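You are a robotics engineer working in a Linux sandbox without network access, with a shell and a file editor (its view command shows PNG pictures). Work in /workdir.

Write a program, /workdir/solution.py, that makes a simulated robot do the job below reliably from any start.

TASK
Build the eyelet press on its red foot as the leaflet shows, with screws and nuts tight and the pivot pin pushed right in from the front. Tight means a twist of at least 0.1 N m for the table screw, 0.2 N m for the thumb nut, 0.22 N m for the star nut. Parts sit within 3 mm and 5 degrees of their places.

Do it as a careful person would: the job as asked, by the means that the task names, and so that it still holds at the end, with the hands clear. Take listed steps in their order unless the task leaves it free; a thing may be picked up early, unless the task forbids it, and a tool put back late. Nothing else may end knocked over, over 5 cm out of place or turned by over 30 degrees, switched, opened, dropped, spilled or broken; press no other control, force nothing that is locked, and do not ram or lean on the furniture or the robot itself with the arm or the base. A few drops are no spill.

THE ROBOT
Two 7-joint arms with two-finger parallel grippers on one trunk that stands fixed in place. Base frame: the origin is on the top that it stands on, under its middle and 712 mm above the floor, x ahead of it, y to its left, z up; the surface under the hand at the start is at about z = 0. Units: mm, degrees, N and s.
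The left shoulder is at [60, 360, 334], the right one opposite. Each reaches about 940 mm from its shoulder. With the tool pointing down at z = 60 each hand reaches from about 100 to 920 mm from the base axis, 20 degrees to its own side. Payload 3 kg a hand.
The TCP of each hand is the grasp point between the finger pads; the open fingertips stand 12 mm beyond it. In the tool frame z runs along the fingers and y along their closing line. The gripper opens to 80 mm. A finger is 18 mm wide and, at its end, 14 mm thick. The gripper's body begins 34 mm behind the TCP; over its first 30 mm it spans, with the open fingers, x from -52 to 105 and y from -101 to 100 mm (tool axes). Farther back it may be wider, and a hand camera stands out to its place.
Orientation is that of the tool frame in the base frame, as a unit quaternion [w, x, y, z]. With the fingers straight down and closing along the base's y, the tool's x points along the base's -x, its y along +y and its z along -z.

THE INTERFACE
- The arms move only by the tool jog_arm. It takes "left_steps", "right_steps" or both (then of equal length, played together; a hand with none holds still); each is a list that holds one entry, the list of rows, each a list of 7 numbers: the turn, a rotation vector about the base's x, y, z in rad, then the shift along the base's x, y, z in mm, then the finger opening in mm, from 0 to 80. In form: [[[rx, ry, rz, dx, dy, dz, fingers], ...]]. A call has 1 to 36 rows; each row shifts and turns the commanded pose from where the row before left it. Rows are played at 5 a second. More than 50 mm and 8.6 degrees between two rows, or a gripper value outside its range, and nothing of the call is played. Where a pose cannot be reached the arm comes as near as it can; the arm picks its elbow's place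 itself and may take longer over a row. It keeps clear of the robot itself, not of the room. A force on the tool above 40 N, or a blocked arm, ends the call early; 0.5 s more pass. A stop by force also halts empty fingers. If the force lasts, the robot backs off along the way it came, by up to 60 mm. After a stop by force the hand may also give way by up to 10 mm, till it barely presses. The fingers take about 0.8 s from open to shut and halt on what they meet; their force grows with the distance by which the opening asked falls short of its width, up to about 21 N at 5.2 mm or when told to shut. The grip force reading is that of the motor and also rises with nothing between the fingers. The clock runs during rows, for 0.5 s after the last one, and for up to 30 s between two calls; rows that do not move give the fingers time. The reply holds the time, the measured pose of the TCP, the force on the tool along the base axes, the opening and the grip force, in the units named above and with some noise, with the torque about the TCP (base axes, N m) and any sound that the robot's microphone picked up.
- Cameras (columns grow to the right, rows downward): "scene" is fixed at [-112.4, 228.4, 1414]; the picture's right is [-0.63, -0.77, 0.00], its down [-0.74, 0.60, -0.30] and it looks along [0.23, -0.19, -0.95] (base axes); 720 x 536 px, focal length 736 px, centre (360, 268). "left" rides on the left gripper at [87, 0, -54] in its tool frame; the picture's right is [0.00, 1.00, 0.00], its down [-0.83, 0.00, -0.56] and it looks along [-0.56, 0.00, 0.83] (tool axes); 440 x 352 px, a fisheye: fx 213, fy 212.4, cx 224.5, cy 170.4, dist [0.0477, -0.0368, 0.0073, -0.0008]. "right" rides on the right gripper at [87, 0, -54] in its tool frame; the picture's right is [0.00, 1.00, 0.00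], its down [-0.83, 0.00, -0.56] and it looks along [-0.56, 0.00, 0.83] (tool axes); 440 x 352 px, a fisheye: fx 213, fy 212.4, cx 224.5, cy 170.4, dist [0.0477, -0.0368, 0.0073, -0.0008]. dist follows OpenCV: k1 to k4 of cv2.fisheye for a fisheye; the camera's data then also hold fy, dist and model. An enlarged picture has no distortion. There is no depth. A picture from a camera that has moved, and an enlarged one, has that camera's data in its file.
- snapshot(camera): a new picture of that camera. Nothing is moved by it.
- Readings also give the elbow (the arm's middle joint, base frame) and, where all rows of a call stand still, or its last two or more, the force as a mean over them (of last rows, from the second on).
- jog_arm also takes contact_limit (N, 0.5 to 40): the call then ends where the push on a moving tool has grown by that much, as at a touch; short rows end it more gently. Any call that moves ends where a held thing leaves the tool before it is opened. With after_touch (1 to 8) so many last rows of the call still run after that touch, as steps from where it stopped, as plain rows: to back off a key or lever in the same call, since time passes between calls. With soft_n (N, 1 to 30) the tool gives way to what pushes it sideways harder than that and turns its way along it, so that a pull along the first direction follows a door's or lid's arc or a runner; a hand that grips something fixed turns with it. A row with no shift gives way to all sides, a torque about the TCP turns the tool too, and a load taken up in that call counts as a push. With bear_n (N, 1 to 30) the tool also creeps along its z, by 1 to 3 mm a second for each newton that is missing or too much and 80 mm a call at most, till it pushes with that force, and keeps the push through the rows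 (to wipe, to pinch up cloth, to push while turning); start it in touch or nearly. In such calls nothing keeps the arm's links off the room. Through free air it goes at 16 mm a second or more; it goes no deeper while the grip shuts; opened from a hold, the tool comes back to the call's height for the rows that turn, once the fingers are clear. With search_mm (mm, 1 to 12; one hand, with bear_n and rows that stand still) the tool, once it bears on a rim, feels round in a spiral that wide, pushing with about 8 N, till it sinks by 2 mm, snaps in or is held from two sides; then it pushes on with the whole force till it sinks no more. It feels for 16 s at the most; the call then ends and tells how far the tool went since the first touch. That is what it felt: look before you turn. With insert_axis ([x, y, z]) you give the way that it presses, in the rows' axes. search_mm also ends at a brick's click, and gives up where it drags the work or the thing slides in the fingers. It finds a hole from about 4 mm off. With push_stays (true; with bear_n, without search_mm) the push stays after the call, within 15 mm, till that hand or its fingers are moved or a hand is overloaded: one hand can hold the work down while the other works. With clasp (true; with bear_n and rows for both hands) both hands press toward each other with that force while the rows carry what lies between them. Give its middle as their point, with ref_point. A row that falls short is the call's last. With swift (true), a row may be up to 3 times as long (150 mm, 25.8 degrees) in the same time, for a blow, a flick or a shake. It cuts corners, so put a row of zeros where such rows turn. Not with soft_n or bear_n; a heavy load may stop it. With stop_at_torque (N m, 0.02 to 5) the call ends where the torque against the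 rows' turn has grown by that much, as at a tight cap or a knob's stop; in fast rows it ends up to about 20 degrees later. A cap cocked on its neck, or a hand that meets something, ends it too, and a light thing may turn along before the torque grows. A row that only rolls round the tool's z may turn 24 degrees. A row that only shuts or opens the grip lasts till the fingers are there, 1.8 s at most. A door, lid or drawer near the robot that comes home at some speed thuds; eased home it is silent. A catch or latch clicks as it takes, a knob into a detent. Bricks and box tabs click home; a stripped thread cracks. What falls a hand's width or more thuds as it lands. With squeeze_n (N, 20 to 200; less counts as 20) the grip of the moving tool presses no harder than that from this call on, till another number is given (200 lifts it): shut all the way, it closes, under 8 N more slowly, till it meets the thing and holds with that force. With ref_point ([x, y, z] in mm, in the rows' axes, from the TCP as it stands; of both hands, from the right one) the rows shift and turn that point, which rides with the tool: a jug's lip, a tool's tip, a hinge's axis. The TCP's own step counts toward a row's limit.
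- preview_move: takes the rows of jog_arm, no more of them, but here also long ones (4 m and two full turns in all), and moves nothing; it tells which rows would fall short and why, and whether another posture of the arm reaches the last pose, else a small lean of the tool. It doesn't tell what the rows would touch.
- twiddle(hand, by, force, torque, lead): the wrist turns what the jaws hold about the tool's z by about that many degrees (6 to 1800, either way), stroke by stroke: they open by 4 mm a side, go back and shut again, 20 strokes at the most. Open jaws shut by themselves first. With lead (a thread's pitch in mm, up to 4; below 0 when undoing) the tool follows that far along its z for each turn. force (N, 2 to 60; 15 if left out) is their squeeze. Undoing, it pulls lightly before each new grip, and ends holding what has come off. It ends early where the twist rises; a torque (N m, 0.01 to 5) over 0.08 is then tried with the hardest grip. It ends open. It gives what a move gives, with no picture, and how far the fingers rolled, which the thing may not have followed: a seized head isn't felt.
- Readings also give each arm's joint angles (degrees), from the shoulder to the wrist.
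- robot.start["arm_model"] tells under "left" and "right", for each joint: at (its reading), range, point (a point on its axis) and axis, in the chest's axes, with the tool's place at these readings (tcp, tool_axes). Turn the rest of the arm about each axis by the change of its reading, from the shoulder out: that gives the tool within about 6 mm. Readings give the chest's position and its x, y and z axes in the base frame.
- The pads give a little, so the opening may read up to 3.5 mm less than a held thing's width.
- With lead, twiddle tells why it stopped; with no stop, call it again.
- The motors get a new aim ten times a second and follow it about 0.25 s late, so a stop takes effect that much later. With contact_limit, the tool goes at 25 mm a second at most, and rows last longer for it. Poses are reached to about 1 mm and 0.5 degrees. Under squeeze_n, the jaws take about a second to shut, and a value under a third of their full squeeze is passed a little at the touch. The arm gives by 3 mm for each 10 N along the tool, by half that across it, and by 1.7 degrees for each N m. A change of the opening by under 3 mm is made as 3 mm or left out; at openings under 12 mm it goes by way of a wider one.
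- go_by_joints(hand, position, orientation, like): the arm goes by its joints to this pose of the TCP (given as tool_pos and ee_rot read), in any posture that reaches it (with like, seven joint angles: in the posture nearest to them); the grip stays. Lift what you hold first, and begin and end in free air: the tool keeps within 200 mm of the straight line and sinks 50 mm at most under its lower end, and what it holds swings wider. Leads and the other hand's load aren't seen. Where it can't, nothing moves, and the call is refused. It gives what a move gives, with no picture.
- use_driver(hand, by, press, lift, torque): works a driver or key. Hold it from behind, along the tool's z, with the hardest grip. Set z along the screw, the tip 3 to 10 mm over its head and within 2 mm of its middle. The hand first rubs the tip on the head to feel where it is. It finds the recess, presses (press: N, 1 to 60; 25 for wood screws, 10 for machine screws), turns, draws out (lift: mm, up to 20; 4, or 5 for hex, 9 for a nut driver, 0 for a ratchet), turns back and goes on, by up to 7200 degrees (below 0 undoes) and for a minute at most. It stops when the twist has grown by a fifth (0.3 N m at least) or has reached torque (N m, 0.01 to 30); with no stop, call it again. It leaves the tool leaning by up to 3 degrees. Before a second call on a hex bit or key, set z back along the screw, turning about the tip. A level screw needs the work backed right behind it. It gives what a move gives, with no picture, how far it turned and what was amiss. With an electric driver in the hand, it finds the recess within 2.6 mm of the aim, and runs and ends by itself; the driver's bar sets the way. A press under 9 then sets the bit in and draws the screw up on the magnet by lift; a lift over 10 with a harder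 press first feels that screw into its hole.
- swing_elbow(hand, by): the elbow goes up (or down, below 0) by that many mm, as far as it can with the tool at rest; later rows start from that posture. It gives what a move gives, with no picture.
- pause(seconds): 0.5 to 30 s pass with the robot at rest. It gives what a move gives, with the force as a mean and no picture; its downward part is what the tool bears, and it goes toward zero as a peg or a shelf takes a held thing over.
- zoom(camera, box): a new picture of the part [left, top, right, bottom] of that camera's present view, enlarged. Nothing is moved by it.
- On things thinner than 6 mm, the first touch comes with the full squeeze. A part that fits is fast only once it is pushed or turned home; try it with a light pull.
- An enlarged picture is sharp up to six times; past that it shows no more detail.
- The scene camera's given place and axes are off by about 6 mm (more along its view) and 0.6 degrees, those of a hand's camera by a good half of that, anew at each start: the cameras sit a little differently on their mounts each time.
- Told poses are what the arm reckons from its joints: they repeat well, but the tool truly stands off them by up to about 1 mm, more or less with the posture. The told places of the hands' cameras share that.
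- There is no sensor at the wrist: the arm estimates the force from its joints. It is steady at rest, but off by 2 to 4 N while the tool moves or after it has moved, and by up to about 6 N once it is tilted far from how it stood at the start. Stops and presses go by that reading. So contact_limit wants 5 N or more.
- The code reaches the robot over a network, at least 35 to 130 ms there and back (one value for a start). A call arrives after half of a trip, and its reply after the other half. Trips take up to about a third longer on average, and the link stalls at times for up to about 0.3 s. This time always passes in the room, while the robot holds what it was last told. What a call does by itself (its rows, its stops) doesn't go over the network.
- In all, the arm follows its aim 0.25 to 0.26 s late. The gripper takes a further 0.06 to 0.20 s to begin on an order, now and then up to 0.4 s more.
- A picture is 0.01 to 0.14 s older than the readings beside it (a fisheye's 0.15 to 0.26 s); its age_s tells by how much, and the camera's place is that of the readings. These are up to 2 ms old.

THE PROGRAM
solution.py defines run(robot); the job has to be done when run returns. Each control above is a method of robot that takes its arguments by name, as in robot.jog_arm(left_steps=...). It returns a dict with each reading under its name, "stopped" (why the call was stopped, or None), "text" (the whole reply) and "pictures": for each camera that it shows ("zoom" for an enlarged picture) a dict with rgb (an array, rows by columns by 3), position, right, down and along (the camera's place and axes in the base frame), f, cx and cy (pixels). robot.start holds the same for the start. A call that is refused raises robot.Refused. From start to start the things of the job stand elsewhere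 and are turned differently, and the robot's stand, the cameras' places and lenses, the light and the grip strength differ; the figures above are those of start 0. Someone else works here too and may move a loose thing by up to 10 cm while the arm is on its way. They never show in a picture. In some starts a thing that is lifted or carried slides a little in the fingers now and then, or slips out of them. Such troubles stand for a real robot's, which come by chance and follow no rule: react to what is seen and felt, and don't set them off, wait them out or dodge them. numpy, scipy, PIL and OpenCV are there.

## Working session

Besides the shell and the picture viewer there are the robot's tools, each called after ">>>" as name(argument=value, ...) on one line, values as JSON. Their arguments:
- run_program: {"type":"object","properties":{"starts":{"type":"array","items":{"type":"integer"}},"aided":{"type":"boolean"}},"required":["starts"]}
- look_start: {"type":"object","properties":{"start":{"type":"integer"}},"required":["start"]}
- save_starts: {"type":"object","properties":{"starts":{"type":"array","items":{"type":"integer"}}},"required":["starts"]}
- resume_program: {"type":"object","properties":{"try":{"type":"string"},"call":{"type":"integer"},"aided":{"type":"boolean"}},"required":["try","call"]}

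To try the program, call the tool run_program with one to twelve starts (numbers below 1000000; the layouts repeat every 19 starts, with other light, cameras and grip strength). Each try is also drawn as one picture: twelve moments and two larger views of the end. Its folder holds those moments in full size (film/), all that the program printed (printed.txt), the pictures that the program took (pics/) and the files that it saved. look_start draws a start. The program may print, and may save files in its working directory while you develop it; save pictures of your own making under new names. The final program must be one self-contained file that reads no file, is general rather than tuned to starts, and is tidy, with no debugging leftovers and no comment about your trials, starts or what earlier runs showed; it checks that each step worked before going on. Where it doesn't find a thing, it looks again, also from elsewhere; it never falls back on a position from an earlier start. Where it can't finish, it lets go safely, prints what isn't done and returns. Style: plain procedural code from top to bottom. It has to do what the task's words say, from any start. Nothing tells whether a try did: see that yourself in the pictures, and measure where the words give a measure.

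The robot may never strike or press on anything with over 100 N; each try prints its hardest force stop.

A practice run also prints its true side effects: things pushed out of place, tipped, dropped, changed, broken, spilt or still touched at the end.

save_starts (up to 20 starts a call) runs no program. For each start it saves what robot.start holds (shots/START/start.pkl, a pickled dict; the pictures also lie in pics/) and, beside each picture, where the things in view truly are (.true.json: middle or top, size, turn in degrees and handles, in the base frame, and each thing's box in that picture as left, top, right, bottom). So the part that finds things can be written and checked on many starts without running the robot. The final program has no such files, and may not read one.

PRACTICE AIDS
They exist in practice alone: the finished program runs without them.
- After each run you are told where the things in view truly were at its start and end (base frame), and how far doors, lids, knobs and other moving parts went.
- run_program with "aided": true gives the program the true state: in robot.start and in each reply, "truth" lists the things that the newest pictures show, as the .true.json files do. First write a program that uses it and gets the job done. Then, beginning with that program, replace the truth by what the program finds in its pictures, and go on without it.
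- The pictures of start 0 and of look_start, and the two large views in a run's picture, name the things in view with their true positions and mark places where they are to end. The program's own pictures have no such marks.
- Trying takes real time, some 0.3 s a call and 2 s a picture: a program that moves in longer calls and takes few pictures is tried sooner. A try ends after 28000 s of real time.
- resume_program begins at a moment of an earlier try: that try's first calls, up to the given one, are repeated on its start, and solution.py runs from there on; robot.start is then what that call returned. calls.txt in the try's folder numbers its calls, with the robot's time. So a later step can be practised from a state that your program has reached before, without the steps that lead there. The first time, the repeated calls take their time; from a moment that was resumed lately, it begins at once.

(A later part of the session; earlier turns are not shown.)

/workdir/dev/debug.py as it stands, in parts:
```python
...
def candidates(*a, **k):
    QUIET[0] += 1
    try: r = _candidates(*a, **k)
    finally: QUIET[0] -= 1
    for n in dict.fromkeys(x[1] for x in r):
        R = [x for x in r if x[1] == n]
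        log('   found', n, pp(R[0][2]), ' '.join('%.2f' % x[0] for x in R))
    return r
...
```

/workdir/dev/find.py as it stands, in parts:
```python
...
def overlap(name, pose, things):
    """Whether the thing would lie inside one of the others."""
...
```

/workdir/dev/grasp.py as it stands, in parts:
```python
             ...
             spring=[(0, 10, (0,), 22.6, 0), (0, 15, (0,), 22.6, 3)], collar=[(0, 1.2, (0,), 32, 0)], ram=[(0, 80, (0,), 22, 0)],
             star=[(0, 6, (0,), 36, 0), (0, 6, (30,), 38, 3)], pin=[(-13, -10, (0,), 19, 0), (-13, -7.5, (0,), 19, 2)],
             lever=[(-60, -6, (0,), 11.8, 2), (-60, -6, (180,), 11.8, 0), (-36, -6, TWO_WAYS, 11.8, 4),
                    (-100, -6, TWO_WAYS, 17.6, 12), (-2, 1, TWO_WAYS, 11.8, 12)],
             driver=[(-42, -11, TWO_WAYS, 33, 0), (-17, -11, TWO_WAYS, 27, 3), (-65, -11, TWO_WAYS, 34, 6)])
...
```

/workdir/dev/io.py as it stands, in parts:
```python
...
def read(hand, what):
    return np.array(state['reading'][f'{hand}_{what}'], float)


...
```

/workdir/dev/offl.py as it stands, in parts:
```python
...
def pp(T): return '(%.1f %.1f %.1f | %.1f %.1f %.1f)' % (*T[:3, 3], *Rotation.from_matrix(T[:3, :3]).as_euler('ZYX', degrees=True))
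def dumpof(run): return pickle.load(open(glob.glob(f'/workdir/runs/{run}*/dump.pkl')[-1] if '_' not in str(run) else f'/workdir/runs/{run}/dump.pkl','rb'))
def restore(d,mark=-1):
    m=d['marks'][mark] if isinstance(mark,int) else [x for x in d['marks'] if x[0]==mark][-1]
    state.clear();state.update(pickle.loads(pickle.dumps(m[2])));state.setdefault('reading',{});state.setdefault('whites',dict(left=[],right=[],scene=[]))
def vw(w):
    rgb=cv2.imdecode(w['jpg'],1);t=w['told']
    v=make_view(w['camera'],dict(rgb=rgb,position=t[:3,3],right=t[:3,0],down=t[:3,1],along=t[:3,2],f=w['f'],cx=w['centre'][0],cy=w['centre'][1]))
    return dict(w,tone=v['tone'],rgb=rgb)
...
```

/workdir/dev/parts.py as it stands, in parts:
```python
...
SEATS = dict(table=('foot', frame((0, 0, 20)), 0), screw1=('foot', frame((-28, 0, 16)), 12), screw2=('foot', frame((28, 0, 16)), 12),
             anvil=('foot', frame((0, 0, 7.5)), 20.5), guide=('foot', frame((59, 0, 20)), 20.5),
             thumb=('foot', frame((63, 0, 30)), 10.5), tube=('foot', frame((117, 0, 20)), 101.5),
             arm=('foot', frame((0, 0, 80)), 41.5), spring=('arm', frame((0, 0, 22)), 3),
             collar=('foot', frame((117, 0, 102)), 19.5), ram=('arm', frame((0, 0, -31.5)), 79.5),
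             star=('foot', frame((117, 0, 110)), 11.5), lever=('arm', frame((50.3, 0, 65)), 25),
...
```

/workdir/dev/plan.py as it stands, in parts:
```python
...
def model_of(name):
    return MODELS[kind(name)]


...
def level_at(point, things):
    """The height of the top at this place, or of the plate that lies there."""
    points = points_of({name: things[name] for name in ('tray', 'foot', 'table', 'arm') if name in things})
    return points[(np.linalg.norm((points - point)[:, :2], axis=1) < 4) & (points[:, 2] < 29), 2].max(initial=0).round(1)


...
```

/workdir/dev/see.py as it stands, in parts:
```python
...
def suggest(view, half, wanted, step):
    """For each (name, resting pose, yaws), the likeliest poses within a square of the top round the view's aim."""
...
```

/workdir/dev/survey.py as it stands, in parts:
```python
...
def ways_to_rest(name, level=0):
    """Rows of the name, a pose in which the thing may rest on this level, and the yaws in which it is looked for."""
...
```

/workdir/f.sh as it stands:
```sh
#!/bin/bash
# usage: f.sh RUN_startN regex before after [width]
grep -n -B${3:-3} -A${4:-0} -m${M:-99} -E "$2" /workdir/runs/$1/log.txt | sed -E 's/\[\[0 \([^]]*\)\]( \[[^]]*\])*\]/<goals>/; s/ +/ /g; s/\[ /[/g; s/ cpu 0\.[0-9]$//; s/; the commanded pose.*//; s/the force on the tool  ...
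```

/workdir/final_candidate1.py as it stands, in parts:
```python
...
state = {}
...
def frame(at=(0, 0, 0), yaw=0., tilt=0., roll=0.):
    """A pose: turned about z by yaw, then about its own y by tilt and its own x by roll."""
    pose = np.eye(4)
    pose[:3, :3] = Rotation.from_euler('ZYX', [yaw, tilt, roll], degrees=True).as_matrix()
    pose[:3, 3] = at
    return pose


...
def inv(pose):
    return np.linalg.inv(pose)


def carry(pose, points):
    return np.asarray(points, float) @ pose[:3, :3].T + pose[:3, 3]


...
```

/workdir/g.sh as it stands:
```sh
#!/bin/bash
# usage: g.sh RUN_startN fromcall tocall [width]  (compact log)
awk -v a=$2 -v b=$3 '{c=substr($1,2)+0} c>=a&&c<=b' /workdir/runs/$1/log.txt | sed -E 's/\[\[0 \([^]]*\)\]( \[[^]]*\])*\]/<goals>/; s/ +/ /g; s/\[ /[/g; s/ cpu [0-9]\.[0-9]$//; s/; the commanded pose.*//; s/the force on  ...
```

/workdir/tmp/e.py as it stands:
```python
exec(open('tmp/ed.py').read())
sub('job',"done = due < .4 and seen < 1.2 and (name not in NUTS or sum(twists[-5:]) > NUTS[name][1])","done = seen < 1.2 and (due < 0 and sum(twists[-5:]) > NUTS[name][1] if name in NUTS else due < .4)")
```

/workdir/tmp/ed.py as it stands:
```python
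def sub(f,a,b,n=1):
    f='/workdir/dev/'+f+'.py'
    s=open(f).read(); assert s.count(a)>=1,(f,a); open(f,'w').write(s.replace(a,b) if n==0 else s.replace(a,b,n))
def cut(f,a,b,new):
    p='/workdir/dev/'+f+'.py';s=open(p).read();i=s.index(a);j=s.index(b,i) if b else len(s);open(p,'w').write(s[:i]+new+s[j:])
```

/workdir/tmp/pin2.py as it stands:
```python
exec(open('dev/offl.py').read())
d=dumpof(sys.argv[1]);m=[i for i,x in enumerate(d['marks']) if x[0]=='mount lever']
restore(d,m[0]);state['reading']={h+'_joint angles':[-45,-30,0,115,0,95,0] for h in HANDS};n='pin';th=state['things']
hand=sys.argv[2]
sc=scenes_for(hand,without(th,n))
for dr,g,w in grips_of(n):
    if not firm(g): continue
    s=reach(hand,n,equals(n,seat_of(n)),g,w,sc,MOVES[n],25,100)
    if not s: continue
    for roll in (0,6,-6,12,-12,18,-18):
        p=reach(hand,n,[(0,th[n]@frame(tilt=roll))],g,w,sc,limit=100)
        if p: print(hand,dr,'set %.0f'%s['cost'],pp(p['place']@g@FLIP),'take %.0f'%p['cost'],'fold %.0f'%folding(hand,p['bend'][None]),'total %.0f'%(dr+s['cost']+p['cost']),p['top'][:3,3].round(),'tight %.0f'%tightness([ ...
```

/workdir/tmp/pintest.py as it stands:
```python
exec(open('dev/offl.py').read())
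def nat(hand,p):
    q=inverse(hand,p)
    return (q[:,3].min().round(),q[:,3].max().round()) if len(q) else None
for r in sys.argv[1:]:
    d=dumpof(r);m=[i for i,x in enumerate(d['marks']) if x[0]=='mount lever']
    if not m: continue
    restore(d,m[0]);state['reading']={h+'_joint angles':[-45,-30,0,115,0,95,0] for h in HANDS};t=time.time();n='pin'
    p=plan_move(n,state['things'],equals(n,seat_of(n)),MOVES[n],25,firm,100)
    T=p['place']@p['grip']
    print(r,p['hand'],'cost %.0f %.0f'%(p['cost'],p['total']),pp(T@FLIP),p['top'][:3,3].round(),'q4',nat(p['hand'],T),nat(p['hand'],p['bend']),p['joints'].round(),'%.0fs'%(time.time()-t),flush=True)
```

```bash
cd /workdir && python - <<'E'
exec(open('tmp/ed.py').read())
sub('grasp',"""             star=[(0, 6, (0,), 36, 0), (0, 6, (30,), 38, 3)], pin=[(-13, -10, (0,), 19, 0), (-13, -7.5, (0,), 19, 2)],
""","""             star=[(0, 6, (0,), 36, 0), (0, 6, (30,), 38, 3)],
             pin=[(-13, -10, (0,), 19, 0), (-13, -7.5, (0,), 19, 2), (-13, -5, (0,), 19, 14)],
""")
E
python tmp/pin2.py 072_start126 left > tmp/l.txt & python tmp/plantest.py 12:pin; wait; cat tmp/l.txt; cat res.sh; cat dev/step.py dev/t2.py | head -60
```

```text
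12 32s pin (288 -415) take r30:41~
left 14 set 7 (276.6 -413.4 26.8 | 0.2 -0.0 -12.0) take 38 fold -463 total 59 [ 447. -243.  148.] tight 3
left 14 set 10 (276.6 -413.4 26.8 | -179.8 0.0 12.0) take 37 fold -463 total 61 [ 277. -393.  150.] tight 3
left 18 set 7 (276.6 -412.9 29.0 | -3.0 14.7 -12.4) take 26 fold -479 total 50 [ 447. -242.  151.] tight 1
left 19 set 10 (276.6 -412.9 29.0 | 177.0 -14.7 12.4) take 25 fold -479 total 54 [ 277. -346.  154.] tight 1
left 22 set 8 (276.6 -414.2 25.7 | -0.7 8.0 -6.1) take 30 fold -490 total 60 [ 277. -259.  284.] tight 2
left 22 set 11 (276.6 -414.2 25.7 | 179.3 -8.0 6.1) take 31 fold -490 total 64 [ 324. -367.  151.] tight 2
left 34 set 7 (276.6 -414.0 28.2 | -0.7 8.0 -6.1) take 29 fold -489 total 70 [ 277. -259.  286.] tight 1
left 34 set 7 (276.6 -413.1 28.1 | -1.5 7.8 -12.1) take 30 fold -471 total 71 [ 277. -258.  286.] tight 1
left 34 set 10 (276.6 -414.0 28.2 | 179.3 -8.0 6.1) take 31 fold -489 total 75 [ 324. -367.  153.] tight 1
left 34 set 10 (276.6 -413.1 28.1 | 178.5 -7.8 12.1) take 30 fold -471 total 74 [ 290. -392.  150.] tight 1
#!/bin/bash
# usage: res.sh RUN MARK module   -> builds solution.py that resumes from that mark
cd /workdir
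python - "$1" "$2" <<'P'
exec(open('dev/offl.py').read())
import zlib,base64
r=glob.glob(f'runs/{sys.argv[1]}*')[0];d=pickle.load(open(r+'/dump.pkl','rb'))
m=[x for x in d['marks'] if x[0]==sys.argv[2] and x[1]<=int(os.environ.get('BY',1e9))][-1]
d=dumpof(os.environ['MAP']) if 'MAP' in os.environ else d;restore(d);sc=[w for w in d['views'] if w['camera']=='scene' and tuple(w['aim']) in {tuple(c) for c in CELLS}]
m[2]['first map']=np.float16(top_map([vw(w) for w in sc if w['call']<sc[0]['call']+25]))
open('dev/blob.py','w').write('FIRST_CALL = %d\nBLOB = %r\n'%(m[1],base64.b64encode(zlib.compress(pickle.dumps(m[2])))))
print('try',r[5:],'call',m[1])
P
./mk.sh debug blob $3
ONLY = list(range(24))
_run, _begin = run, begin
def begin(robot):
    if 'BLOB' in globals(): resume(robot, BLOB)
    else: _begin(robot)
    state['done'] |= set(range(len(STEPS))) - set(globals().get('ONLY', range(99)))
def run(robot):
    try:
        _run(robot); print('END', steps_left())
    except Exception: log(traceback.format_exc()); print('FAILED', traceback.format_exc()[-300:])
    finish()
```

```bash
cd /workdir && sed -i 's/(-13, -5, (0,), 19, 14)/(-12, -6, (0,), 19, 14)/' dev/grasp.py; python tmp/pin2.py 072_start126 left > tmp/l.txt & python tmp/plantest.py 12:pin; wait; cat tmp/l.txt;  sed -i 's/(-12, -6, (0,), 19, 14)/(-12, -5, (0,), 19, 14)/' dev/grasp.py; python tmp/pin2.py 072_start126 left > tmp/l.txt & python tmp/plantest.py 12:pin; python tmp/pintest.py 072_start126; wait; cat tmp/l.txt
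```

```text
12 70s pin (288 -415) take r15:63~ [70s]
left 22 set 8 (276.6 -414.2 25.7 | -0.7 8.0 -6.1) take 30 fold -490 total 60 [ 277. -259.  284.] tight 2
left 22 set 11 (276.6 -414.2 25.7 | 179.3 -8.0 6.1) take 31 fold -490 total 64 [ 324. -367.  151.] tight 2
left 34 set 9 (277.6 -414.1 27.2 | -0.7 8.0 -6.1) take 30 fold -490 total 73 [ 278. -259.  285.] tight 2
left 34 set 12 (277.6 -414.1 27.2 | 179.3 -8.0 6.1) take 32 fold -490 total 78 [ 325. -367.  152.] tight 2
12 30s pin (288 -415) take r30:43~
072_start126 right cost 11 42 (277.6 -414.8 30.4 | 0.2 30.0 0.0) [ 344. -415.  155.] q4 (np.float64(158.0), np.float64(165.0)) (np.float64(159.0), np.float64(166.0)) [-23.  -8.  15. 155.  -3.  62.  -7.] 29s
left 18 set 9 (277.6 -412.9 29.0 | -3.0 14.7 -12.4) take 25 fold -479 total 52 [ 278. -269.  270.] tight 2
left 19 set 12 (277.6 -412.9 29.0 | 177.0 -14.7 12.4) take 26 fold -479 total 56 [ 278. -346.  154.] tight 2
left 22 set 8 (276.6 -414.2 25.7 | -0.7 8.0 -6.1) take 30 fold -490 total 60 [ 277. -259.  284.] tight 2
left 22 set 11 (276.6 -414.2 25.7 | 179.3 -8.0 6.1) take 31 fold -490 total 64 [ 324. -367.  151.] tight 2
left 34 set 9 (277.6 -414.0 28.2 | -0.7 8.0 -6.1) take 30 fold -490 total 73 [ 278. -259.  286.] tight 2
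left 34 set 9 (277.6 -413.1 28.1 | -1.5 7.8 -12.1) take 30 fold -471 total 73 [ 278. -258.  286.] tight 2
left 34 set 12 (277.6 -414.0 28.2 | 179.3 -8.0 6.1) take 32 fold -490 total 77 [ 325. -367.  153.] tight 2
left 34 set 12 (277.6 -413.1 28.1 | 178.5 -7.8 12.1) take 30 fold -471 total 76 [ 291. -392.  150.] tight 2
```

```bash
cd /workdir && ./g.sh 072_start126 140 470 200 | head -70; ./f.sh 072_start129 "force on the tool (was|above|pass)|40 N|too (high|great)" 12 6 200 | head -60
```

```text
[142 131s] fit table [93] d [0.46 -0.08 0.01] [0 0 0.04] score 0.55 sight 1.00
[144 137s] fit table [94] d [0.34 0.07 0.01] [0 0 -0.05] score 0.50 sight 1.00
[147 142s] fit table [95] hold d [0.08 -0.3 -0.01] [0.04 -0.04 0.04] score 0.55 sight 0.79
[149 149s] take table <right tilt 15 cost 1 6 wait -45 at (273.0 80.8 15.7 | -4.2 15.0 0) top [273. 81. 161.]> -> None
[149 149s] MARK held table
[153 154s] fit table [96] hold d [0.11 0.02 4.91] [-0.01 -0.01 0 ] score 0.23 sight 0.85
[153 154s] fit table [96] hold d [0.04 -0.01 0.01] [0. 0.01 -0.01] score 0.08 sight 0.79
[153 154s] SLID table (-1.2 0 4.8 | 0 0 0)
[154 159s] bring right <goals> 25.00 -> <right tilt 15 cost 2 0 wait -45 at (333.3 -35.5 36.6 | 90.1 15.0 0) top [333. -36. 162.]>
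[155 160s] > jog_arm stopped in row 5 (right hand): the held thing left the tool
[155 160s] TROUBLE mount table the right hand was stopped: stopped in row 5 (right hand): the held thing left the tool
[246 205s] MARK search table
[246 205s] found table (154.8 2.7 -2.4 | 111.1 0 0) 0.36 0.33 0.31 0.31 0.29 0.27 0.26 0.22 0.21 0.19
[259 234s] found table (520.9 -1.5 -2.9 | 87.9 0 0) 0.38 0.20 0.19 0.17 0.14 0.07
[259 234s] EXAMINE table [533.44 12.92 3.23] views 169 171 0.20 (534.9 34.6 0 | 33.1 0 0.0) 0.19 (567.2 55.6 0 | 33.0 0 0.0)
[274 260s] found table (628.0 669.9 -1.6 | 90.5 0 0) 0.06 0.06
[274 260s] EXAMINE table [668.66 653.94 4. ] views 172 174 0.06 (626.5 636.5 0 | 90.4 0 0) 0.05 (626.7 669.8 0 | 91.6 0 0)
[286 280s] EXAMINE table [333.95 -35.05 4. ] views 175 177 0.11 (333.3 -33.6 21.9 | -88.4 1.1 -2.2) 0.09 (333.1 -34.2 20.0 | -88.0 0 0)
[299 304s] found table (314.7 43.7 -1.0 | 0.3 0 0.0) 0.07 0.05 0.05
[299 304s] EXAMINE table [273.82 80.79 4.02] views 178 180 0.07 (314.7 44.0 0 | 1.2 0 0.0) 0.04 (310.8 60.9 0 | 173.8 0 0.0)
[309 323s] found table (161.5 -14.5 -1.0 | 107.0 0 0) 0.20 0.15 0.12 0.08 0.07 0.05
[309 323s] EXAMINE table [154.83 2.73 1.58] views 181 183 0.19 (161.4 -13.6 0 | 107.1 0 0) 0.15 (155.6 2.4 0 | 111.8 0 0)
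[309 323s] RESULT table False
[309 323s] TROUBLE mount table the table is not to be found
[400 357s] MARK search table
[400 357s] found table (32.7 -276.2 -1.0 | 20.3 0 0) 0.37 0.37 0.35 0.35 0.34 0.34 0.33 0.32 0.18 0.18
[414 387s] found table (656.4 541.8 -2.4 | 0.2 0 0) 0.10 0.09 0.08 0.08 0.06
[414 387s] EXAMINE table [624.22 551.1 4.59] views 261 263 0.07 (627.8 551.5 0.7 | 90.6 0 0.0) 0.06 (640.8 542.8 0 | 0.6 0 0.0)
[429 414s] found table (232.0 538.2 -0.3 | 0.5 0 0.0) 0.20 0.18 0.15 0.13 0.11
[429 414s] EXAMINE table [229.41 535.3 3.47] views 264 266 0.21 (232.4 538.8 0 | 1.6 0 0.0) 0.20 (246.3 552.3 0 | 90.5 0 0)
[441 432s] EXAMINE table [333.95 -35.05 4. ] views 267 269 0.68 (326.9 -33.8 22.1 | -88.4 1.3 -2.5) 0.39 (327.5 -34.2 20.2 | -88.2 0 0)
[441 432s] RESULT table ('(326.9 -33.8 22.1 | -88.4 1.3 -2.5)', array([327.09, -33.87, 26.05]))
[441 432s] plan_move table <goals> 25.00  36 -> <left tilt 0 cost 3 3 wait -45 at (327.5 -34.1 35.5 | -88.4 1.3 -2.5) top [328. -34. 161.]>
[450 448s] fit table [270] d [0.21 0.55 0.01] [0. 0 0.47] score 0.82 sight 1.00
[452 454s] fit table [271] d [0.08 -0.08 0 ] [0. 0 0.02] score 0.81 sight 1.00
[458 462s] fit table [272] hold d [-0.19 -0.06 0 ] [0.03 0.06 0.12] score 0.77 sight 0.82
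[460 469s] take table <left tilt 0 cost 3 3 wait -45 at (327.5 -34.1 35.5 | -88.4 1.3 -2.5) top [328. -34. 161.]> -> None
[460 469s] MARK held table
[463 471s] fit table [273] hold d [0.22 0.08 -0.03] [-0.02 0.09 0 ] score 0.71 sight 0.82
[464 476s] bring left <goals> 25.00 -> <left tilt -0 cost 1 0 wait -45 at (333.7 -35.1 33.8 | -89.8 -0.1 0) top [334. -35. 159.]>
[467 478s] fit table [275] hold d [0.1 0.06 -0.16] [-0.01 -0.05 0.01] score 0.80 sight 0.82
[467 478s] fit table [274, 275] hold d [-0.03 0.11 -0.03] [0.01 -0.09 0.01] score 0.83 sight 1.64
[468 478s] fit foot [274, 275, 276] d [0.4 0.25 0.02] [0 0 0.29] score 0.49 sight 0.49
193-[487 720s] > jog_arm stopped in row 6 (right hand): contact
194-[504 744s] turns [0. 0 0.08 -0.15 -0.2 -0.14 -0.12 -0.05 -0.03 0.13 0.2 0.22 0.36 0.41 0.44 0.19 0.58 0.55] 33.0
195-[506 751s] MARK drive screw1
196-[509 756s] fit driver [160] hold d [0.88 -0.09 0.53] [0.05 0.57 0 ] score 0.53 sight 0.80
197-[510 760s] bring right <24> [(0.0 0 0.0 | 0 0.0 0) (0.0 0 0.0 | 0 0.0 50.0) (0.0 0 0.0 | 0 0.0 100.0) (0.0 0 0.0 | 0 0.0 150.0) (0.0 0 0.0 | 0 0.0 -160.0)] 40 -> <right tilt -90 cost 1 0 wait -45 
198-[520 766s] TIP 165 [-0.42 -0.6 181.61]
199-[522 766s] fit foot [166, 167] d [0.03 0.1 0 ] [0. 0 -0.09] score 0.64 sight 0.82
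200-[530 778s] > jog_arm stopped in row 9 (right hand): contact
201-[530 778s] longer -2.211198087834447
202-[542 790s] TIP 172 [0.67 -0.51 179.39]
203-[544 790s] fit foot [173, 174] d [-0.21 0.11 0 ] [0. 0 -0.03] score 0.65 sight 0.87
204-[550 798s] > jog_arm stopped in row 6 (right hand): contact
205:[560 812s] > jog_arm stopped in row 3 (right hand): the force on the tool passed its limit at 40 N (the readings are from after the stop)
206-[567 822s] turns [0. 0 -0.01 -0.22 -0.15 -0.2 -0.13 -0.07 -0.05 -0.15 -0.07 -0.1 -0.06 0.08 0.11 0.4 0.49 0.6 ] 33.0
207-[569 829s] MARK drive screw2
208-[569 829s] meeting 0.3441376106320808 3 [25.01 -29.88 3.54 149.25 56.24 51.14 -95. ] [27.23 -31.46 1.08 147.39 52.71 52.66 -91. ]
209-[576 842s] fit driver [176, 175] hold d [-0.03 0 1.4 ] [0 -0.02 0 ] score 0.53 sight 1.56
210-[576 842s] fit driver [176, 175] hold d [0.15 -0.02 0.15] [0.01 0.14 0.01] score 0.45 sight 1.52
211-[576 842s] SLID driver (1.0 0 1.0 | 0 0 0)
```

```bash
cd /workdir && cat dev/find.py dev/change.py
```

```text
CORNERS = unit(np.array([[x, y, z] for x in (-1, 0, 1) for y in (-1, 0, 1) for z in (-1, 0, 1) if 0 < x * x + y * y + z * z < 3.]))


def robot_solids(camera):
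    """The planes and bounding balls of the robot's parts, as things that hide."""
    balls = np.concatenate([STAND, *[arm_balls(hand, read(hand, 'joint angles'))[1][0, :17 if hand == camera else None] for hand in HANDS]])
    planes = np.dstack([np.tile(CORNERS, (len(balls), 1, 1)), -balls[:, :3] @ CORNERS.T - balls[:, 3:]])
    for hand in HANDS:
        boxes = hand_boxes(float(read(hand, 'width')))
        for low, high in np.r_[boxes[:4 if hand == camera else None], boxes[:3] * [1, -1, 1]]:
            middle, half = (low + high) / 2, np.abs(high - low) / 2 + .7
            planes = np.r_[planes, [np.c_[CORNERS, -CORNERS @ middle - np.abs(CORNERS) @ half] @ inv(tool(hand))]]
            balls = np.r_[balls, [[*carry(tool(hand), middle), np.linalg.norm(half)]]]
    return planes, balls


def look(camera, point, radius):
    """An enlarged picture of a point's surroundings, or None if the camera doesn't have it in view."""
    lens = state['lens'][camera]
    local = carry(inv((tool(camera) if camera in HANDS else np.eye(4)) @ lens['place'] @ state['mount'][camera]), point)
    off = np.arctan2(np.hypot(*local[:2]), local[2])
    if off > 1.2:
        return None
    if lens.get('model') == 'fisheye':
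        bent, distance = off * (1 + np.dot(lens['dist'], off ** np.arange(2, 9, 2))), np.linalg.norm(local)
    else:
        bent, distance = np.tan(off), local[2]
    pixel = lens['f'] * bent * unit(local[:2]) + [lens['cx'], lens['cy']]
    size, half = np.array(lens['rgb'].shape[1::-1]), lens['f'] * min(.8, radius / distance)
    if (pixel < 8 - .5 * half).any() or (pixel > size - 8 + .5 * half).any():
        return None
    box = np.r_[np.maximum(pixel - half, 0), np.minimum(pixel + half, size)]
    try:
        view = make_view(camera, ask('zoom', camera=camera, box=box.tolist())['pictures']['zoom'])
    except state['robot'].Refused:
        return None
    return dict(view, aim=np.array(point, float), robot=robot_solids(camera))


def pictures(camera, point, radius):
    """Like look, as a list that may be empty."""
    view = look(camera, point, radius)
    return [view] if view else []


def regard(camera, name, pose, margin=15):
    """A close picture of a thing, in a list that is empty if the camera doesn't have it in view."""
    ball = ball_of(name, pose)
    return pictures(camera, ball[:3], max(35, ball[3]) + margin)


def all_things():
    return {**state['things'], **{name: tool(hand) @ hold for hand, (name, hold) in state['held'].items()}}


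def screened(view, name, pose, things):
    """The view, with the solids that may hide this thing in it."""
    planes, balls = ([part] for part in view['robot'])
    for other, place in things.items():
        if other != name:
            planes.append(model_of(other)['planes'] @ inv(place))
            balls.append(carry_balls(place[None], model_of(other)['balls'])[0])
    planes, balls, eye = np.concatenate(planes), np.concatenate(balls), eye_of(view)
    own = ball_of(name, pose)
    sight, offsets = own[:3] - eye[:3, 3], balls[:, :3] - eye[:3, 3]
    share = np.clip(offsets @ sight / (sight @ sight), 0, 1)
    near = np.linalg.norm(offsets - share[:, None] * sight, axis=1) < balls[:, 3] + share * own[3]
    near &= (balls[:, 2] < 700) | (np.linalg.norm(offsets, axis=1) > balls[:, 3] + 70)
    return dict(view, blockers=planes[near] @ eye)


def settle(name, pose, views, spread, reaches=None, slack=0., things=None, about=None):
    """Fits a thing's pose to the views; gives it with its score and how much of the thing was in sight.

    The spread is (sideways, height, tilt, yaw), or six numbers in the frame about; slack is that of each camera place.
    """
    views = [screened(view, name, pose, all_things() if things is None else things) for view in views]
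    middle = frame(ball_of(name, pose)[:3]) if about is None else about
    spread = np.array(spread)[[0, 0, 1, 2, 2, 3]] if about is None else spread
    stops = np.unique([np.round(view['told'][:3, 3]) for view in views], axis=0, return_inverse=True)[1].ravel()
    cameras = [inv(eye_of(view)) for view in views]

    def places(x):
        moved = middle @ nudge(x[:6]) @ inv(middle) @ pose
        return moved, [nudge([*x[6 + 3 * stop:9 + 3 * stop], 0, 0, 0]) @ moved for stop in stops]
    x = fit(model_of(name), views, lambda x: [camera @ place for camera, place in zip(cameras, places(x)[1])],
            np.r_[spread, np.full(3 * stops.max() + 3, slack + .01)], reaches)
    moved, seen = places(x)
    colour_share = 0 if about is not None else .3 if things is None else 1
    score, share = np.array([evidence(name, place, view, colour_share) for place, view in zip(seen, views)]).T
    weight = np.where(share > .2, share ** 2, 0)
    return moved, score @ weight / (weight.sum() + .05), weight.sum()


def best_views(pose, views, name):
    """From each camera place, the picture that has the thing nearest its middle."""
    middle, chosen = ball_of(name, pose)[:3], {}
    for view in sorted(views, key=lambda view: -np.linalg.norm(view['aim'] - middle)):
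        pixel = project(view, carry(inv(eye_of(view)), middle))
        if (pixel > 0).all() and (pixel < view['size']).all():
            chosen[tuple(np.round(view['told'][:3, 3]))] = view
    return list(chosen.values())


def overlap(name, pose, things):
    """Whether the thing would lie inside one of the others."""
    for other, place in things.items():
        for a, b, relative in ((name, other, inv(place) @ pose), (other, name, inv(pose) @ place)):
            planes = model_of(b)['planes']
            patch, skin = (-(planes[..., :3] @ carry(relative, points[::1 + len(points) // 300]).T + planes[..., 3:]).max(1).min(0)
                           for points in (model_of(a)['patch'], model_of(a)['skin']))
            if other not in (name, 'tray') and (np.mean(patch > -1) > .4 or {a, b} <= set(SEATS) and np.mean(skin > 2.5) > .04):
                return True
    return False


def candidates(wanted, views, half, step=2., slack=1.5, count=4):
    """Rows of score, name and pose for the likeliest few of each wanted (name, resting pose, yaws); the best first."""
    guesses = sorted([(*guess, view) for view in views for guess in suggest(view, half, wanted, step)], key=lambda g: -g[0])
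    names = list(dict.fromkeys(row[0] for row in wanted))
    known, rated = without(all_things(), *names), []
    for name in names:
        spread, checked, tried = (2 * step, 4, 2 if name in LYING else .01, 4), [], []
        for _, _, pose, view in [guess for guess in guesses if guess[1] == name][:10 * count]:
            if pose[0, 3] < BACK_WALL and not overlap(name, pose, known):
                pose, score, sight = settle(name, pose, [view], (step, .1, .01, 3), (5, 3), 0, known)
                if sight < .3 and best_views(pose, views, name):
                    # The robot's outline is drawn generously: on what it seems to hide, the other pictures decide.
                    pose, score, sight = settle(name, pose, best_views(pose, views, name), (step, .1, .01, 3), (8, 5, 3), slack, known)
                checked.append((score * min(1, 2 * sight), pose))
        for _, pose in sorted(checked, key=lambda entry: -entry[0]):
            seen = best_views(pose, views, name)
            if seen and len(tried) < count and not any(alike(pose, other, 12, 20) for other in tried):
                tried.append(pose)
                pose, score, sight = settle(name, pose, seen, spread, (10, 6, 4, 2), slack, known)
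                rated.append((score * (.9 + .1 * min(sight, 2)), name, pose))
    return sorted(rated, key=lambda entry: -entry[0])


def find(names, views, half, step=2., slack=1.5):
    """Searches the views for the named things, standing upright, and notes those that it finds. Gives the names of the others."""
    missing = list(names)
    for score, name, pose in candidates([(name, *row) for name in names for row in UPRIGHT[name]], views, half, step, slack) if names else ():
        if name in missing and score > SURE.get(name, .4) and not overlap(name, pose, without(all_things(), *missing)):
            state['things'][name] = pose
            missing.remove(name)
    return missing
# The top, as a grid of points 2 mm apart.
GRID = np.moveaxis(np.mgrid[-60:690:2., -880:660:2., 0:1][..., 0], 0, -1)
LEAST_CHANGE = .05


def from_scene(views):
    return [view for view in views if view['camera'] == 'scene']


def top_map(views):
    """The tone in which the scene camera shows each cell of the grid; not a number where it has no view."""
    tones = np.full(GRID.shape, np.nan, np.float32)
    for view in from_scene(views):
        pixels = np.float32(project(view, carry(inv(eye_of(view)), GRID)))
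        shown = ((pixels > 3) & (pixels < view['size'] - 3)).all(2)
        tones[shown] = cv2.remap(cv2.GaussianBlur(view['tone'], (0, 0), 1.5), pixels - .5, None, cv2.INTER_LINEAR)[shown]
    return tones


def change_map(views):
    """How far the scene camera shows the surroundings of each cell changed since the first look; not a number where it can't tell."""
    tones, before = top_map(views), state['first map']
    shared = np.isfinite(tones - before).all(2)
    tones -= np.median((tones - before)[shared], axis=0) if shared.any() else 0
    change = np.nan_to_num(np.maximum(tones - cv2.dilate(before, None), cv2.erode(before, None) - tones).max(2))
    return np.where(shared, cv2.dilate(cv2.erode(change, np.ones((2, 2))), np.ones((7, 7))), np.nan)


def cells_behind(points):
    """The cells of the grid that the scene camera has behind these points."""
    eye = (state['lens']['scene']['place'] @ state['mount']['scene'])[:3, 3]
    cells = (eye + (points - eye) * eye[2] / (eye[2] - points[:, 2:]) - GRID[0, 0])[:, :2] / 2
    return tuple(np.clip(np.round(cells).astype(int), 0, np.subtract(GRID.shape[:2], 1)).T)


def novelty(name, pose, views, changes):
    """1 if the scene camera shows a change where the thing would be, -1 if it shows none, 0 if it can't tell."""
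    points = points_of({name: pose})[::5]
    for view in best_views(pose, from_scene(views), name):
        shown = ~hidden(carry(inv(eye_of(view)), points), np.zeros(3), screened(view, name, pose, all_things())['blockers'])
        if shown.mean() > .3 and not alike(pose, state['first seen'].get(name, pose), 5, 181):
            return np.median(np.nan_to_num(np.sign(changes[cells_behind(points[shown])] - LEAST_CHANGE)))
    return 0


def new_spots(name, views, changes):
    """Rows of a score and a pose of the thing, for each changed spot that is not the old or the new place of a thing."""
    before, now, known = state['first seen'], all_things(), np.zeros(changes.shape, np.uint8)
    still = [other for other in before if other in now and alike(before[other], now[other], 2, 2)]
    for layout in (before, now):
        known[cells_behind(points_of(without(layout, *still)))] = 1
    known = cv2.dilate(known, np.ones((9, 9))) > 0
    patches = cv2.connectedComponents(np.uint8(changes > LEAST_CHANGE))[1]
    count, spots = cv2.connectedComponents(cv2.morphologyEx(np.uint8((patches > 0) & ~known), cv2.MORPH_OPEN, np.ones((7, 7))))
    size, rows = np.prod(np.sort(np.ptp(model_of(name)['skin'], axis=0))[1:] + 10) / 4, []
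    for spot in (spots == label for label in range(1, count)):
        pose, alone = frame(GRID[spot].mean(0)) @ grounded(name, LEVEL), not np.isin(patches[spot], patches[known]).any()
        if novelty(name, pose, views, changes) > 0:
            view = best_views(pose, from_scene(views), name)[0]
            pixels = np.clip(project(view, carry(inv(eye_of(view)), GRID[spot])).astype(int), 0, view['size'] - 1)
            tint = np.quantile(colour_match(name, colours_of(view, pixels)), .93)
            rows.append((min(np.median(changes[spot]), .25) * (1 + tint + alone) - .1 * abs(np.log(spot.sum() / size)), pose))
    return rows
```

```bash
cd /workdir && cat dev/mod.py | sed -n 40,89p; cat > tmp/t.py <<'E'
exec(open('dev/offl.py').read())
d=dumpof('072_start126');m=[i for i,x in enumerate(d['marks']) if x[0]=='search table']
restore(d,m[0]);th=state['things']
vs=[vw(d['views'][n]) for n in (175,176,177)]
T=frame((326.9,-33.8,20),-88.4)
print(overlap('table',T,th),level_at(T[:3,3],th))
for n in ['table','guide','collar','star','thumb','lever']:
  for _,p,_ in ways_to_rest(n,20): print(n,overlap(n,frame((326.9,-33.8,0),-88.4)@p,th),end='; ')
print()
for s,n,p in candidates(ways_to_rest('table',20),vs,45,1.5,0,6): print(s,pp(p))
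for v in vs: print([(round(s,2),pp(p)) for s,n,p in sorted(suggest(v,45,ways_to_rest('table',20),1.5),key=first)[-2:]])
E
python tmp/t.py
```

```text
    up = np.array([0, 0, 1.])
    out = unit(np.cross(side, upper - lower))
    gap = np.clip(np.linalg.norm(side, axis=1).sum() / 70, .8, 6)
    rows = []
    for i in range(len(lower)):
        following = (i + 1) % len(lower)
        for mark, a, b, one, two in (('t', upper[i], upper[following], up, up if 'h' in use else out[i]),
                                     ('b', lower[i], lower[following], -up, out[i]),
                                     ('s', lower[i], upper[i], out[i - 1], out[i])):
            length = np.linalg.norm(b - a)
            count = int(np.clip(length / gap, 1, 20 if mark == 's' else 60))
            for s in (np.arange(count) + .5) / count if mark in use else ():
                rows.append([*(a + s * (b - a)), *unit(b - a), *one, *two, mark == 's' and one @ two > .8, length / count])
    return np.array(rows).reshape(-1, 14)


def skin_of(piece, gap):
    """Points all over a piece's surface."""
    lower, upper = piece['lower'], piece['upper']
    both = np.stack([lower, upper], 1)
    rims = np.concatenate([between(a, b, gap)[:-1] for a, b in zip(both, np.roll(both, -1, 0))])
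    stations = [lower.mean(0), rims[:, 0], rims[:, 1], upper.mean(0)]
    points = np.concatenate([between(a, b, gap).reshape(-1, 3) for a, b in zip(stations, stations[1:])])
    points = np.r_[rims[:, 1], rims[:, 0], points]
    return carry(piece['at'], points[np.unique(np.round(points / (.7 * gap)), axis=0, return_index=True)[1]])


def ball_round(points):
    middle = (points.min(0) + points.max(0)) / 2
    return np.r_[middle, np.linalg.norm(points - middle, axis=1).max()]


def build(*pieces, gap=3.):
    """A model: its edges, the planes that bound each solid piece, and its skin. The first piece gives its colour."""
    rows, planes, skin = [], [], []
    for piece in pieces:
        edges, at = edges_of(piece), piece['at']
        rows.append(np.c_[carry(at, edges[:, :3]), (edges[:, 3:12].reshape(-1, 3) @ at[:3, :3].T).reshape(-1, 9),
                          edges[:, 12], edges[:, 13] * piece['weight']])
        if 'h' not in piece['use']:
            normals = np.r_[disc(2, sides=16) @ np.eye(2, 3), [[0, 0, 1], [0, 0, -1]]]
            low, high = ((piece[end] @ normals.T).max(0) for end in ('lower', 'upper'))
            reach = np.r_[np.minimum(low, high)[:16] - .3, high[16] - .2, low[17] - .2]
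            reach[:16] -= .007 * (reach[0] + reach[8]) * (len(piece['lower']) > 30)
            planes.append(np.c_[normals, -reach] @ inv(at))
            skin.append(skin_of(piece, gap))
    rows = np.concatenate(rows)
    return dict(points=rows[:, :3], along=rows[:, 3:6], face1=rows[:, 6:9], face2=rows[:, 9:12], smooth=rows[:, 12] > 0,
                weight=rows[:, 13], planes=np.array(planes), skin=np.concatenate(skin),
                patch=skin[0][::1 + len(skin[0]) // 150], balls=np.array([ball_round(part) for part in skin]))
True 19.0
table True; guide False; guide False; guide False; guide False; guide False; guide False; collar False; star False; star False; star False; thumb False; thumb False; thumb False; thumb False; lever False; lever False; 
[(np.float32(0.46), '(329.5 -35.0 20.0 | 90.0 0.0 0.0)')]
[(np.float32(0.44), '(326.5 -33.5 20.0 | 90.0 0.0 0.0)')]
[(np.float32(0.48), '(326.5 -35.0 20.0 | 90.0 0.0 0.0)')]
```

```bash
cd /workdir && python - <<'E'
exec(open('tmp/ed.py').read())
sub('find',"""            if other not in (name, 'tray') and (np.mean(patch > -1) > .4 or {a, b} <= set(SEATS) and np.mean(skin > 2.5) > .04):""",
"""            touching = .6 if {a, b} == {'table', 'foot'} else .4
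            if other not in (name, 'tray') and (np.mean(patch > -1) > touching or {a, b} <= set(SEATS) and np.mean(skin > 2.5) > .04):""")
E
python tmp/t.py | head -5; for f in runs/0[3-7]*/log.txt; do x=$(grep -E "TROUBLE" $f | grep -E "left the|stopped on its way" | awk '{print $5}' | sort | uniq -c | tr -s ' \n' ' '); y=$(grep SLID $f | awk '{print $4}' | sort | uniq -c | tr -s ' \n' ' '); [ -n "$x" ] && echo "$f: $x | slid $y | $(tail -1 ${f%log.txt}printed.txt | cut -c1-30)"; done
```

```text
True 19.0
table True; guide False; guide False; guide False; guide False; guide False; guide False; collar False; star False; star False; star False; thumb False; thumb False; thumb False; thumb False; lever False; lever False; 
[(np.float32(0.46), '(329.5 -35.0 20.0 | 90.0 0.0 0.0)')]
[(np.float32(0.44), '(326.5 -33.5 20.0 | 90.0 0.0 0.0)')]
[(np.float32(0.48), '(326.5 -35.0 20.0 | 90.0 0.0 0.0)')]
runs/032_start8/log.txt:  1 spring  | slid  1 tube  | 
runs/034_start10/log.txt:  1 anvil  | slid  | 
runs/036_start39/log.txt:  1 screw2 1 table  | slid  1 screw2  | 
runs/036_start54/log.txt:  1 lever  | slid  | 
runs/038_start57/log.txt:  2 arm  | slid  1 ram 1 spring 1 tube  | END []
runs/038_start59/log.txt:  1 anvil  | slid  3 guide  | END [13, 14, 15, 16, 17, 18, 1
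runs/038_start62/log.txt:  1 ram 1 tube  | slid  2 ram 1 thumb  | END []
runs/038_start64/log.txt:  2 tube  | slid  2 arm 1 ram  | 
runs/041_start73/log.txt:  1 ram  | slid  1 driver 1 guide 2 ram 1 screw2  | END [16, 18, 19, 20, 21, 22]
runs/041_start76/log.txt:  1 thumb  | slid  2 driver 1 guide 1 spring 1 star 1 thumb  | END []
runs/041_start83/log.txt:  1 anvil  | slid  1 driver  | END [9, 10, 11, 12, 13, 14, 15
runs/042_start100/log.txt:  5 star  | slid  1 driver  | star: the right arm was stoppe
runs/042_start103/log.txt:  1 screw2  | slid  1 collar 1 screw2  | END [19, 20, 21, 22]
runs/042_start107/log.txt:  1 anvil  | slid  3 driver  | END [9, 10, 11, 12, 13, 14, 15
runs/062_start108/log.txt:  1 screw1  | slid  | END []
runs/062_start109/log.txt:  1 driver 1 screw1 1 table  | slid  1 collar 1 driver 1 guide  | END []
runs/062_start114/log.txt:  1 screw1  | slid  1 thumb  | END []
runs/065_start115/log.txt:  2 guide  | slid  2 driver  | END [10, 11, 12, 13, 14, 15, 1
runs/065_start117/log.txt:  1 table  | slid  | END [1, 2, 3, 4, 5, 6, 7, 8, 9
runs/065_start119/log.txt:  1 screw1 2 screw2 1 table  | slid  2 screw2  | END [3, 4, 5, 6, 7, 8, 9, 10, 
runs/065_start121/log.txt:  1 guide 1 table  | slid  2 driver 6 screw2  | END [11, 12, 13, 14, 15, 16, 1
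runs/067_start123/log.txt:  3 spring  | slid  2 collar 2 driver 1 ram 1 spring  | END []
runs/072_start126/log.txt:  1 table  | slid  1 anvil 1 table  | END [22, 23]
runs/072_start128/log.txt:  1 guide  | slid  1 lever  | END []
runs/072_start131/log.txt:  3 anvil  | slid  2 anvil  | END [9, 10, 11, 12, 13, 14, 15
```

```bash
cd /workdir && cat dev/parts.py; cat >> tmp/t.py <<'E'
for o in th:
    if overlap('table',T,{o:th[o]}): print('OV',o,pp(th[o]))
for a,b,rel in (('table','foot',inv(th['foot'])@T),('foot','table',inv(T)@th['foot'])):
    planes=model_of(b)['planes'];pts=model_of(a)['patch']
    x=-(planes[..., :3] @ carry(rel, pts).T + planes[..., 3:]).max(1).min(0);print(a,np.mean(x>-1),np.unique(pts[:,2].round(),return_counts=True))
E
python tmp/t.py | tail -4
```

```text
SIDEWAYS, OTHER_SIDE, LENGTHWAYS = frame(roll=90), frame(roll=-90), frame(tilt=90)
SHEET, CAGE = frame(tilt=-63.2), frame((0, 0, 265), tilt=-90)
CHEEK = [[34.3, 22], [66.3, 22], [66.3, 71], [59.3, 78], [41.3, 78], [34.3, 71]]
STAR = disc(2, sides=48) * (17.25 + 1.93 * np.cos(np.arange(48) * np.pi / 4))[:, None]
MODELS = dict(
    foot=build(prism(oblong(194, 84, 50, 0, 12), 1, 19), prism(oblong(190, 80, 50), 19, 20, ''), hole(disc(10.3), 20),
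               *[hole(disc(5.8, x), 20) for x in (-28, 28)],
               *[prism(disc(10.4, x, side * y), 20, 24.3, 't', weight=.3) for x, y in ((-33, 35), (137, 31)) for side in (1, -1)],
               prism(disc(6.1, 63), 20, 40.4, 's'), prism(oblong(20, 20, 117), 20, 98.5, 'bs', weight=2),
               prism(oblong(16.5, 16.5, 117), 98.5, 101.7, 't'), prism(disc(8, 117), 101.7, 121.2, 's'), gap=4),
    tray=build(prism(oblong(199, 148), 0, 8, 'tb'), prism(oblong(90.7, 32, -50, 52, 4), 8, 17.5, 't'),
               prism(oblong(32, 32, 22.2, 52, 4), 8, 19.8, 't'), hole(disc(10.4, 22.2, 52), 19.8),
               prism(oblong(32, 32, 72.1, 52, 4), 8, 37.5, 't'), prism(oblong(11.7, 23.8, -24), 8, 13, 't'),
               *[prism(oblong(7.3, 6, x, y), 8, 20.5, 't') for x in (61.5, 78) for y in (-36.5, -50.3)], gap=5),
    leaflet=build(prism(oblong(54, 123, 46, -134, 7), -1, 0, 't', SHEET, 2), prism(oblong(297, 420, 148.5), -2, 0, 't', SHEET),
                  *[hole(oblong(88, 80, 141 + 88 * row, 80 * column), 0, SHEET, .5) for row in (0, 1) for column in range(-2, 3)],
                  *[hole(oblong(88, width, 53, y), 0, SHEET, .5) for width, y in ((80, 160), (160, 40), (160, -120))], gap=10),
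    fan=build(prism(disc(40, 10, -75), 40, 42, '', CAGE),
              *lathed(CAGE, (-5, 200, ''), (28, 268, '')), prism(disc(268), 28, 38, 't', CAGE, 3),
              *lathed(CAGE, (38, 268, ''), (73, 185, 't'), (81, 90, 't')),
              prism(disc(100), -110, -5, '', CAGE), prism(disc(205, -10), 0, 22, 't'),
              prism(disc(60, 40), 22, 220, ''), prism(disc(70, -62), 22, 55, ''), gap=12),
    driver=build(*lathed(LENGTHWAYS, (-25, 24.8, ''), (-8, 25.5, 'bs'), (-3, 23, 's'), (0, 16, 'st')),
                 *lathed(LENGTHWAYS, (-103, 18, ''), (-100, 26, 'bs'), (-95, 31, 's'), (-88, 32.5, 'st'), (-58, 32.5, 's'),
                         (-40, 29.5, 's'), (-25, 24.8, 's')),
                 prism(disc(6), 0, 86, 'st', LENGTHWAYS), *lathed(LENGTHWAYS, (86, 5.6, ''), (97, 5.4, 's'), (101, 1.5, 's'))),
    table=build(prism(oblong(80, 54, corner=4.2), 0, 8), hole(disc(10.9), 8), *[hole(disc(6.65, x), 8) for x in (-28, 28)]),
    screw=build(prism(disc(11), 18, 21.3), prism(disc(5.9), 1, 18, 's'), prism(disc(9), 21.3, 22, ''), prism(disc(4), 0, 1, ''), gap=2),
    anvil=build(prism(disc(20), 20.5, 30), prism(disc(9.8), 0, 20.5, 's'), prism(disc(5), 30, 34, 't', weight=.3)),
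    guide=build(prism(oblong(36, 48, corner=2), 0, 10), prism(oblong(5, 48, -15.5), 10, 18, 'ts'), hole(disc(6.6, 4), 10)),
    thumb=build(prism(disc(25.8), 6.8, 16), prism(disc(15), 0, 6.8, 'bs'), hole(disc(6.3), 16)),
    tube=build(prism(oblong(32, 32, corner=3.4), 0, 60), hole(oblong(20.9, 20.9), 60)),
    arm=build(prism(oblong(156, 34, 59, 0, 7.8), 0, 21.6), hole(oblong(20.6, 20.6, 117), 21.6), hole(disc(13), 22),
              prism(disc(30.9, sides=12), 21.6, 24.6, 't'), prism(CHEEK, 6.7, 12.7, at=SIDEWAYS),
              prism(CHEEK, -12.7, -6.7, at=SIDEWAYS), prism(oblong(3, 13.4, 35.8), 22, 56.9, 't'),
              hole(disc(8.8, 50.3, 65), 12.7, SIDEWAYS), hole(disc(8.8, 50.3, -65), 12.7, OTHER_SIDE)),
    spring=build(prism(disc(22.2), .5, 24.5), hole(disc(15), 24.5), prism(disc(19), 0, .5, '')),
    collar=build(prism(disc(32), 0, 8), hole(disc(9), 8)),
    ram=build(prism(disc(22), 79.5, 88), prism(disc(11.8), 0, 79.5, 's')),
    star=build(prism(STAR, 5, 16), prism(disc(18), 0, 5, 'bs'), hole(disc(8.5), 16)),
    lever=build(prism(disc(17.6), -130, -76, 'bs', LENGTHWAYS), prism(oblong(64, 11.8, -44), -7, 7, 'tb'),
                prism([[-8, -12], [8, -12], [12, -8], [12, 8], [8, 12], [-8, 12], [-12, 8], [-12, -8]], -5.9, 5.9, at=SIDEWAYS),
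                hole(disc(9), 5.9, SIDEWAYS), hole(disc(9), 5.9, OTHER_SIDE)),
    pin=build(prism(disc(19), 0, 12, at=SIDEWAYS), prism(disc(8), -36, 0, 's', SIDEWAYS)),
)
NEUTRAL = (-.05, .03)
COLOURS = dict(leaflet=((-1.3, -.4), (.15, .7), (.02, .3)), fan=((-.7, .2), (-.7, -.15), (-.2, .05)),
               foot=((-1.3, -.7), (.4, .7), (.15, .35)), arm=((-1.35, -.7), (.35, .65), (.12, .3)),
               tray=((-.9, -.2), (.55, 1.1), (-.25, -.05)), driver=((-.9, -.2), (-.8, -.3), (-.05, .2)),
               table=((-.95, -.4), (0, .18), NEUTRAL), collar=((-.95, -.4), (0, .18), NEUTRAL),
               screw=((-1, -.2), (0, .25), NEUTRAL), ram=((-.9, -.2), (0, .2), NEUTRAL),
               guide=((-.6, .3), (0, .22), NEUTRAL), spring=((-1.3, -.6), (-.55, -.25), (-.03, .08)),
               anvil=((-1.15, -.4), (.6, 1.15), (-.27, -.1)), thumb=((-1.15, -.4), (.6, 1.15), (-.27, -.1)),
               pin=((-.8, -.2), (.9, 1.3), (-.45, -.28)), tube=((-1.6, -.8), (-.08, .1), NEUTRAL),
               star=((-1.6, -.85), (-.08, .1), NEUTRAL), lever=((-1.7, -.95), (-.08, .1), NEUTRAL))
# The guide is as pale as the top, so it is also told by its hole: the middles of the two mouths, and the way along z that they face.
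DARK_HOLES = dict(guide=[((4, 0, 10), 1), ((4, 0, 0), -1)])
LEVEL, ALL_ROUND = np.eye(4), range(0, 360, 4)
# The poses of things that are the right way up, and the yaws in which they are looked for.
UPRIGHT = dict(foot=[(LEVEL, ALL_ROUND)], tray=[(LEVEL, ALL_ROUND)], leaflet=[(LEVEL, range(-20, 21, 2))],
               fan=[(LEVEL, range(-30, 51, 5))], driver=[(frame((0, 0, 12.3), tilt=3.5), range(0, 360, 3))],
               table=[(LEVEL, range(0, 180, 6))], guide=[(LEVEL, range(0, 360, 9))], tube=[(LEVEL, range(0, 90, 10))],
               arm=[(LEVEL, ALL_ROUND)], star=[(LEVEL, range(0, 60, 12))], anvil=[(LEVEL, [0]), (frame((0, 0, 8)), [0])],
               lever=[(frame((0, 0, height), tilt=-1.3), ALL_ROUND) for height in (12.3, 20.3)],
               pin=[(frame((0, 0, 9.4), roll=-8.7), range(0, 360, 10))],
               **{name: [(LEVEL, [0])] for name in ('thumb', 'spring', 'collar', 'screw', 'ram')})
# The tilts and rolls in which parts may come to rest when they fall.
FALLEN = dict(screw=[(81.5, 0), (55, 0), (180, 0)], anvil=[(76, 0), (90, 0), (152, 0)], thumb=[(51.5, 0), (90, 0), (180, 0)],
              guide=[(90, 0), (-90, 0), (14.5, 180), (0, 90), (0, -90)], tube=[(90, 0)], arm=[(0, 92), (0, -92)], spring=[(90, 0)],
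              ram=[(86.3, 0), (180, 0)], star=[(0, 90), (180, 0)], lever=[(2, 90)], pin=[(0, 90)])
# These lie on their sides, at a height and a slope that have to be seen.
LYING = ('lever', 'driver')
# The axes of round things.
AXES = dict(driver=0, pin=1, **dict.fromkeys(('screw', 'anvil', 'thumb', 'spring', 'collar', 'ram'), 2))
# The score from which a thing counts as found, where it isn't the usual one.
SURE = dict(leaflet=.28, fan=.28, tray=.28, driver=.27)
# The leaflet's order: what each part sits on, its seat there, and how far before the seat it first meets something.
SEATS = dict(table=('foot', frame((0, 0, 20)), 0), screw1=('foot', frame((-28, 0, 16)), 12), screw2=('foot', frame((28, 0, 16)), 12),
             anvil=('foot', frame((0, 0, 7.5)), 20.5), guide=('foot', frame((59, 0, 20)), 20.5),
             thumb=('foot', frame((63, 0, 30)), 10.5), tube=('foot', frame((117, 0, 20)), 101.5),
             arm=('foot', frame((0, 0, 80)), 41.5), spring=('arm', frame((0, 0, 22)), 3),
             collar=('foot', frame((117, 0, 102)), 19.5), ram=('arm', frame((0, 0, -31.5)), 79.5),
             star=('foot', frame((117, 0, 110)), 11.5), lever=('arm', frame((50.3, 0, 65)), 25),
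             pin=('arm', frame((50.3, -12.7, 65)), 36))
[(np.float32(0.48), '(326.5 -35.0 20.0 | 90.0 0.0 0.0)')]
OV foot (333.6 -35.5 -0.0 | -89.9 -0.0 0.0)
table 0.9078014184397163 (array([0., 5.]), array([128,  13]))
foot 0.0 (array([ 1.,  5.,  8., 12., 15., 19.]), array([61,  5,  5, 10,  7, 58]))
```

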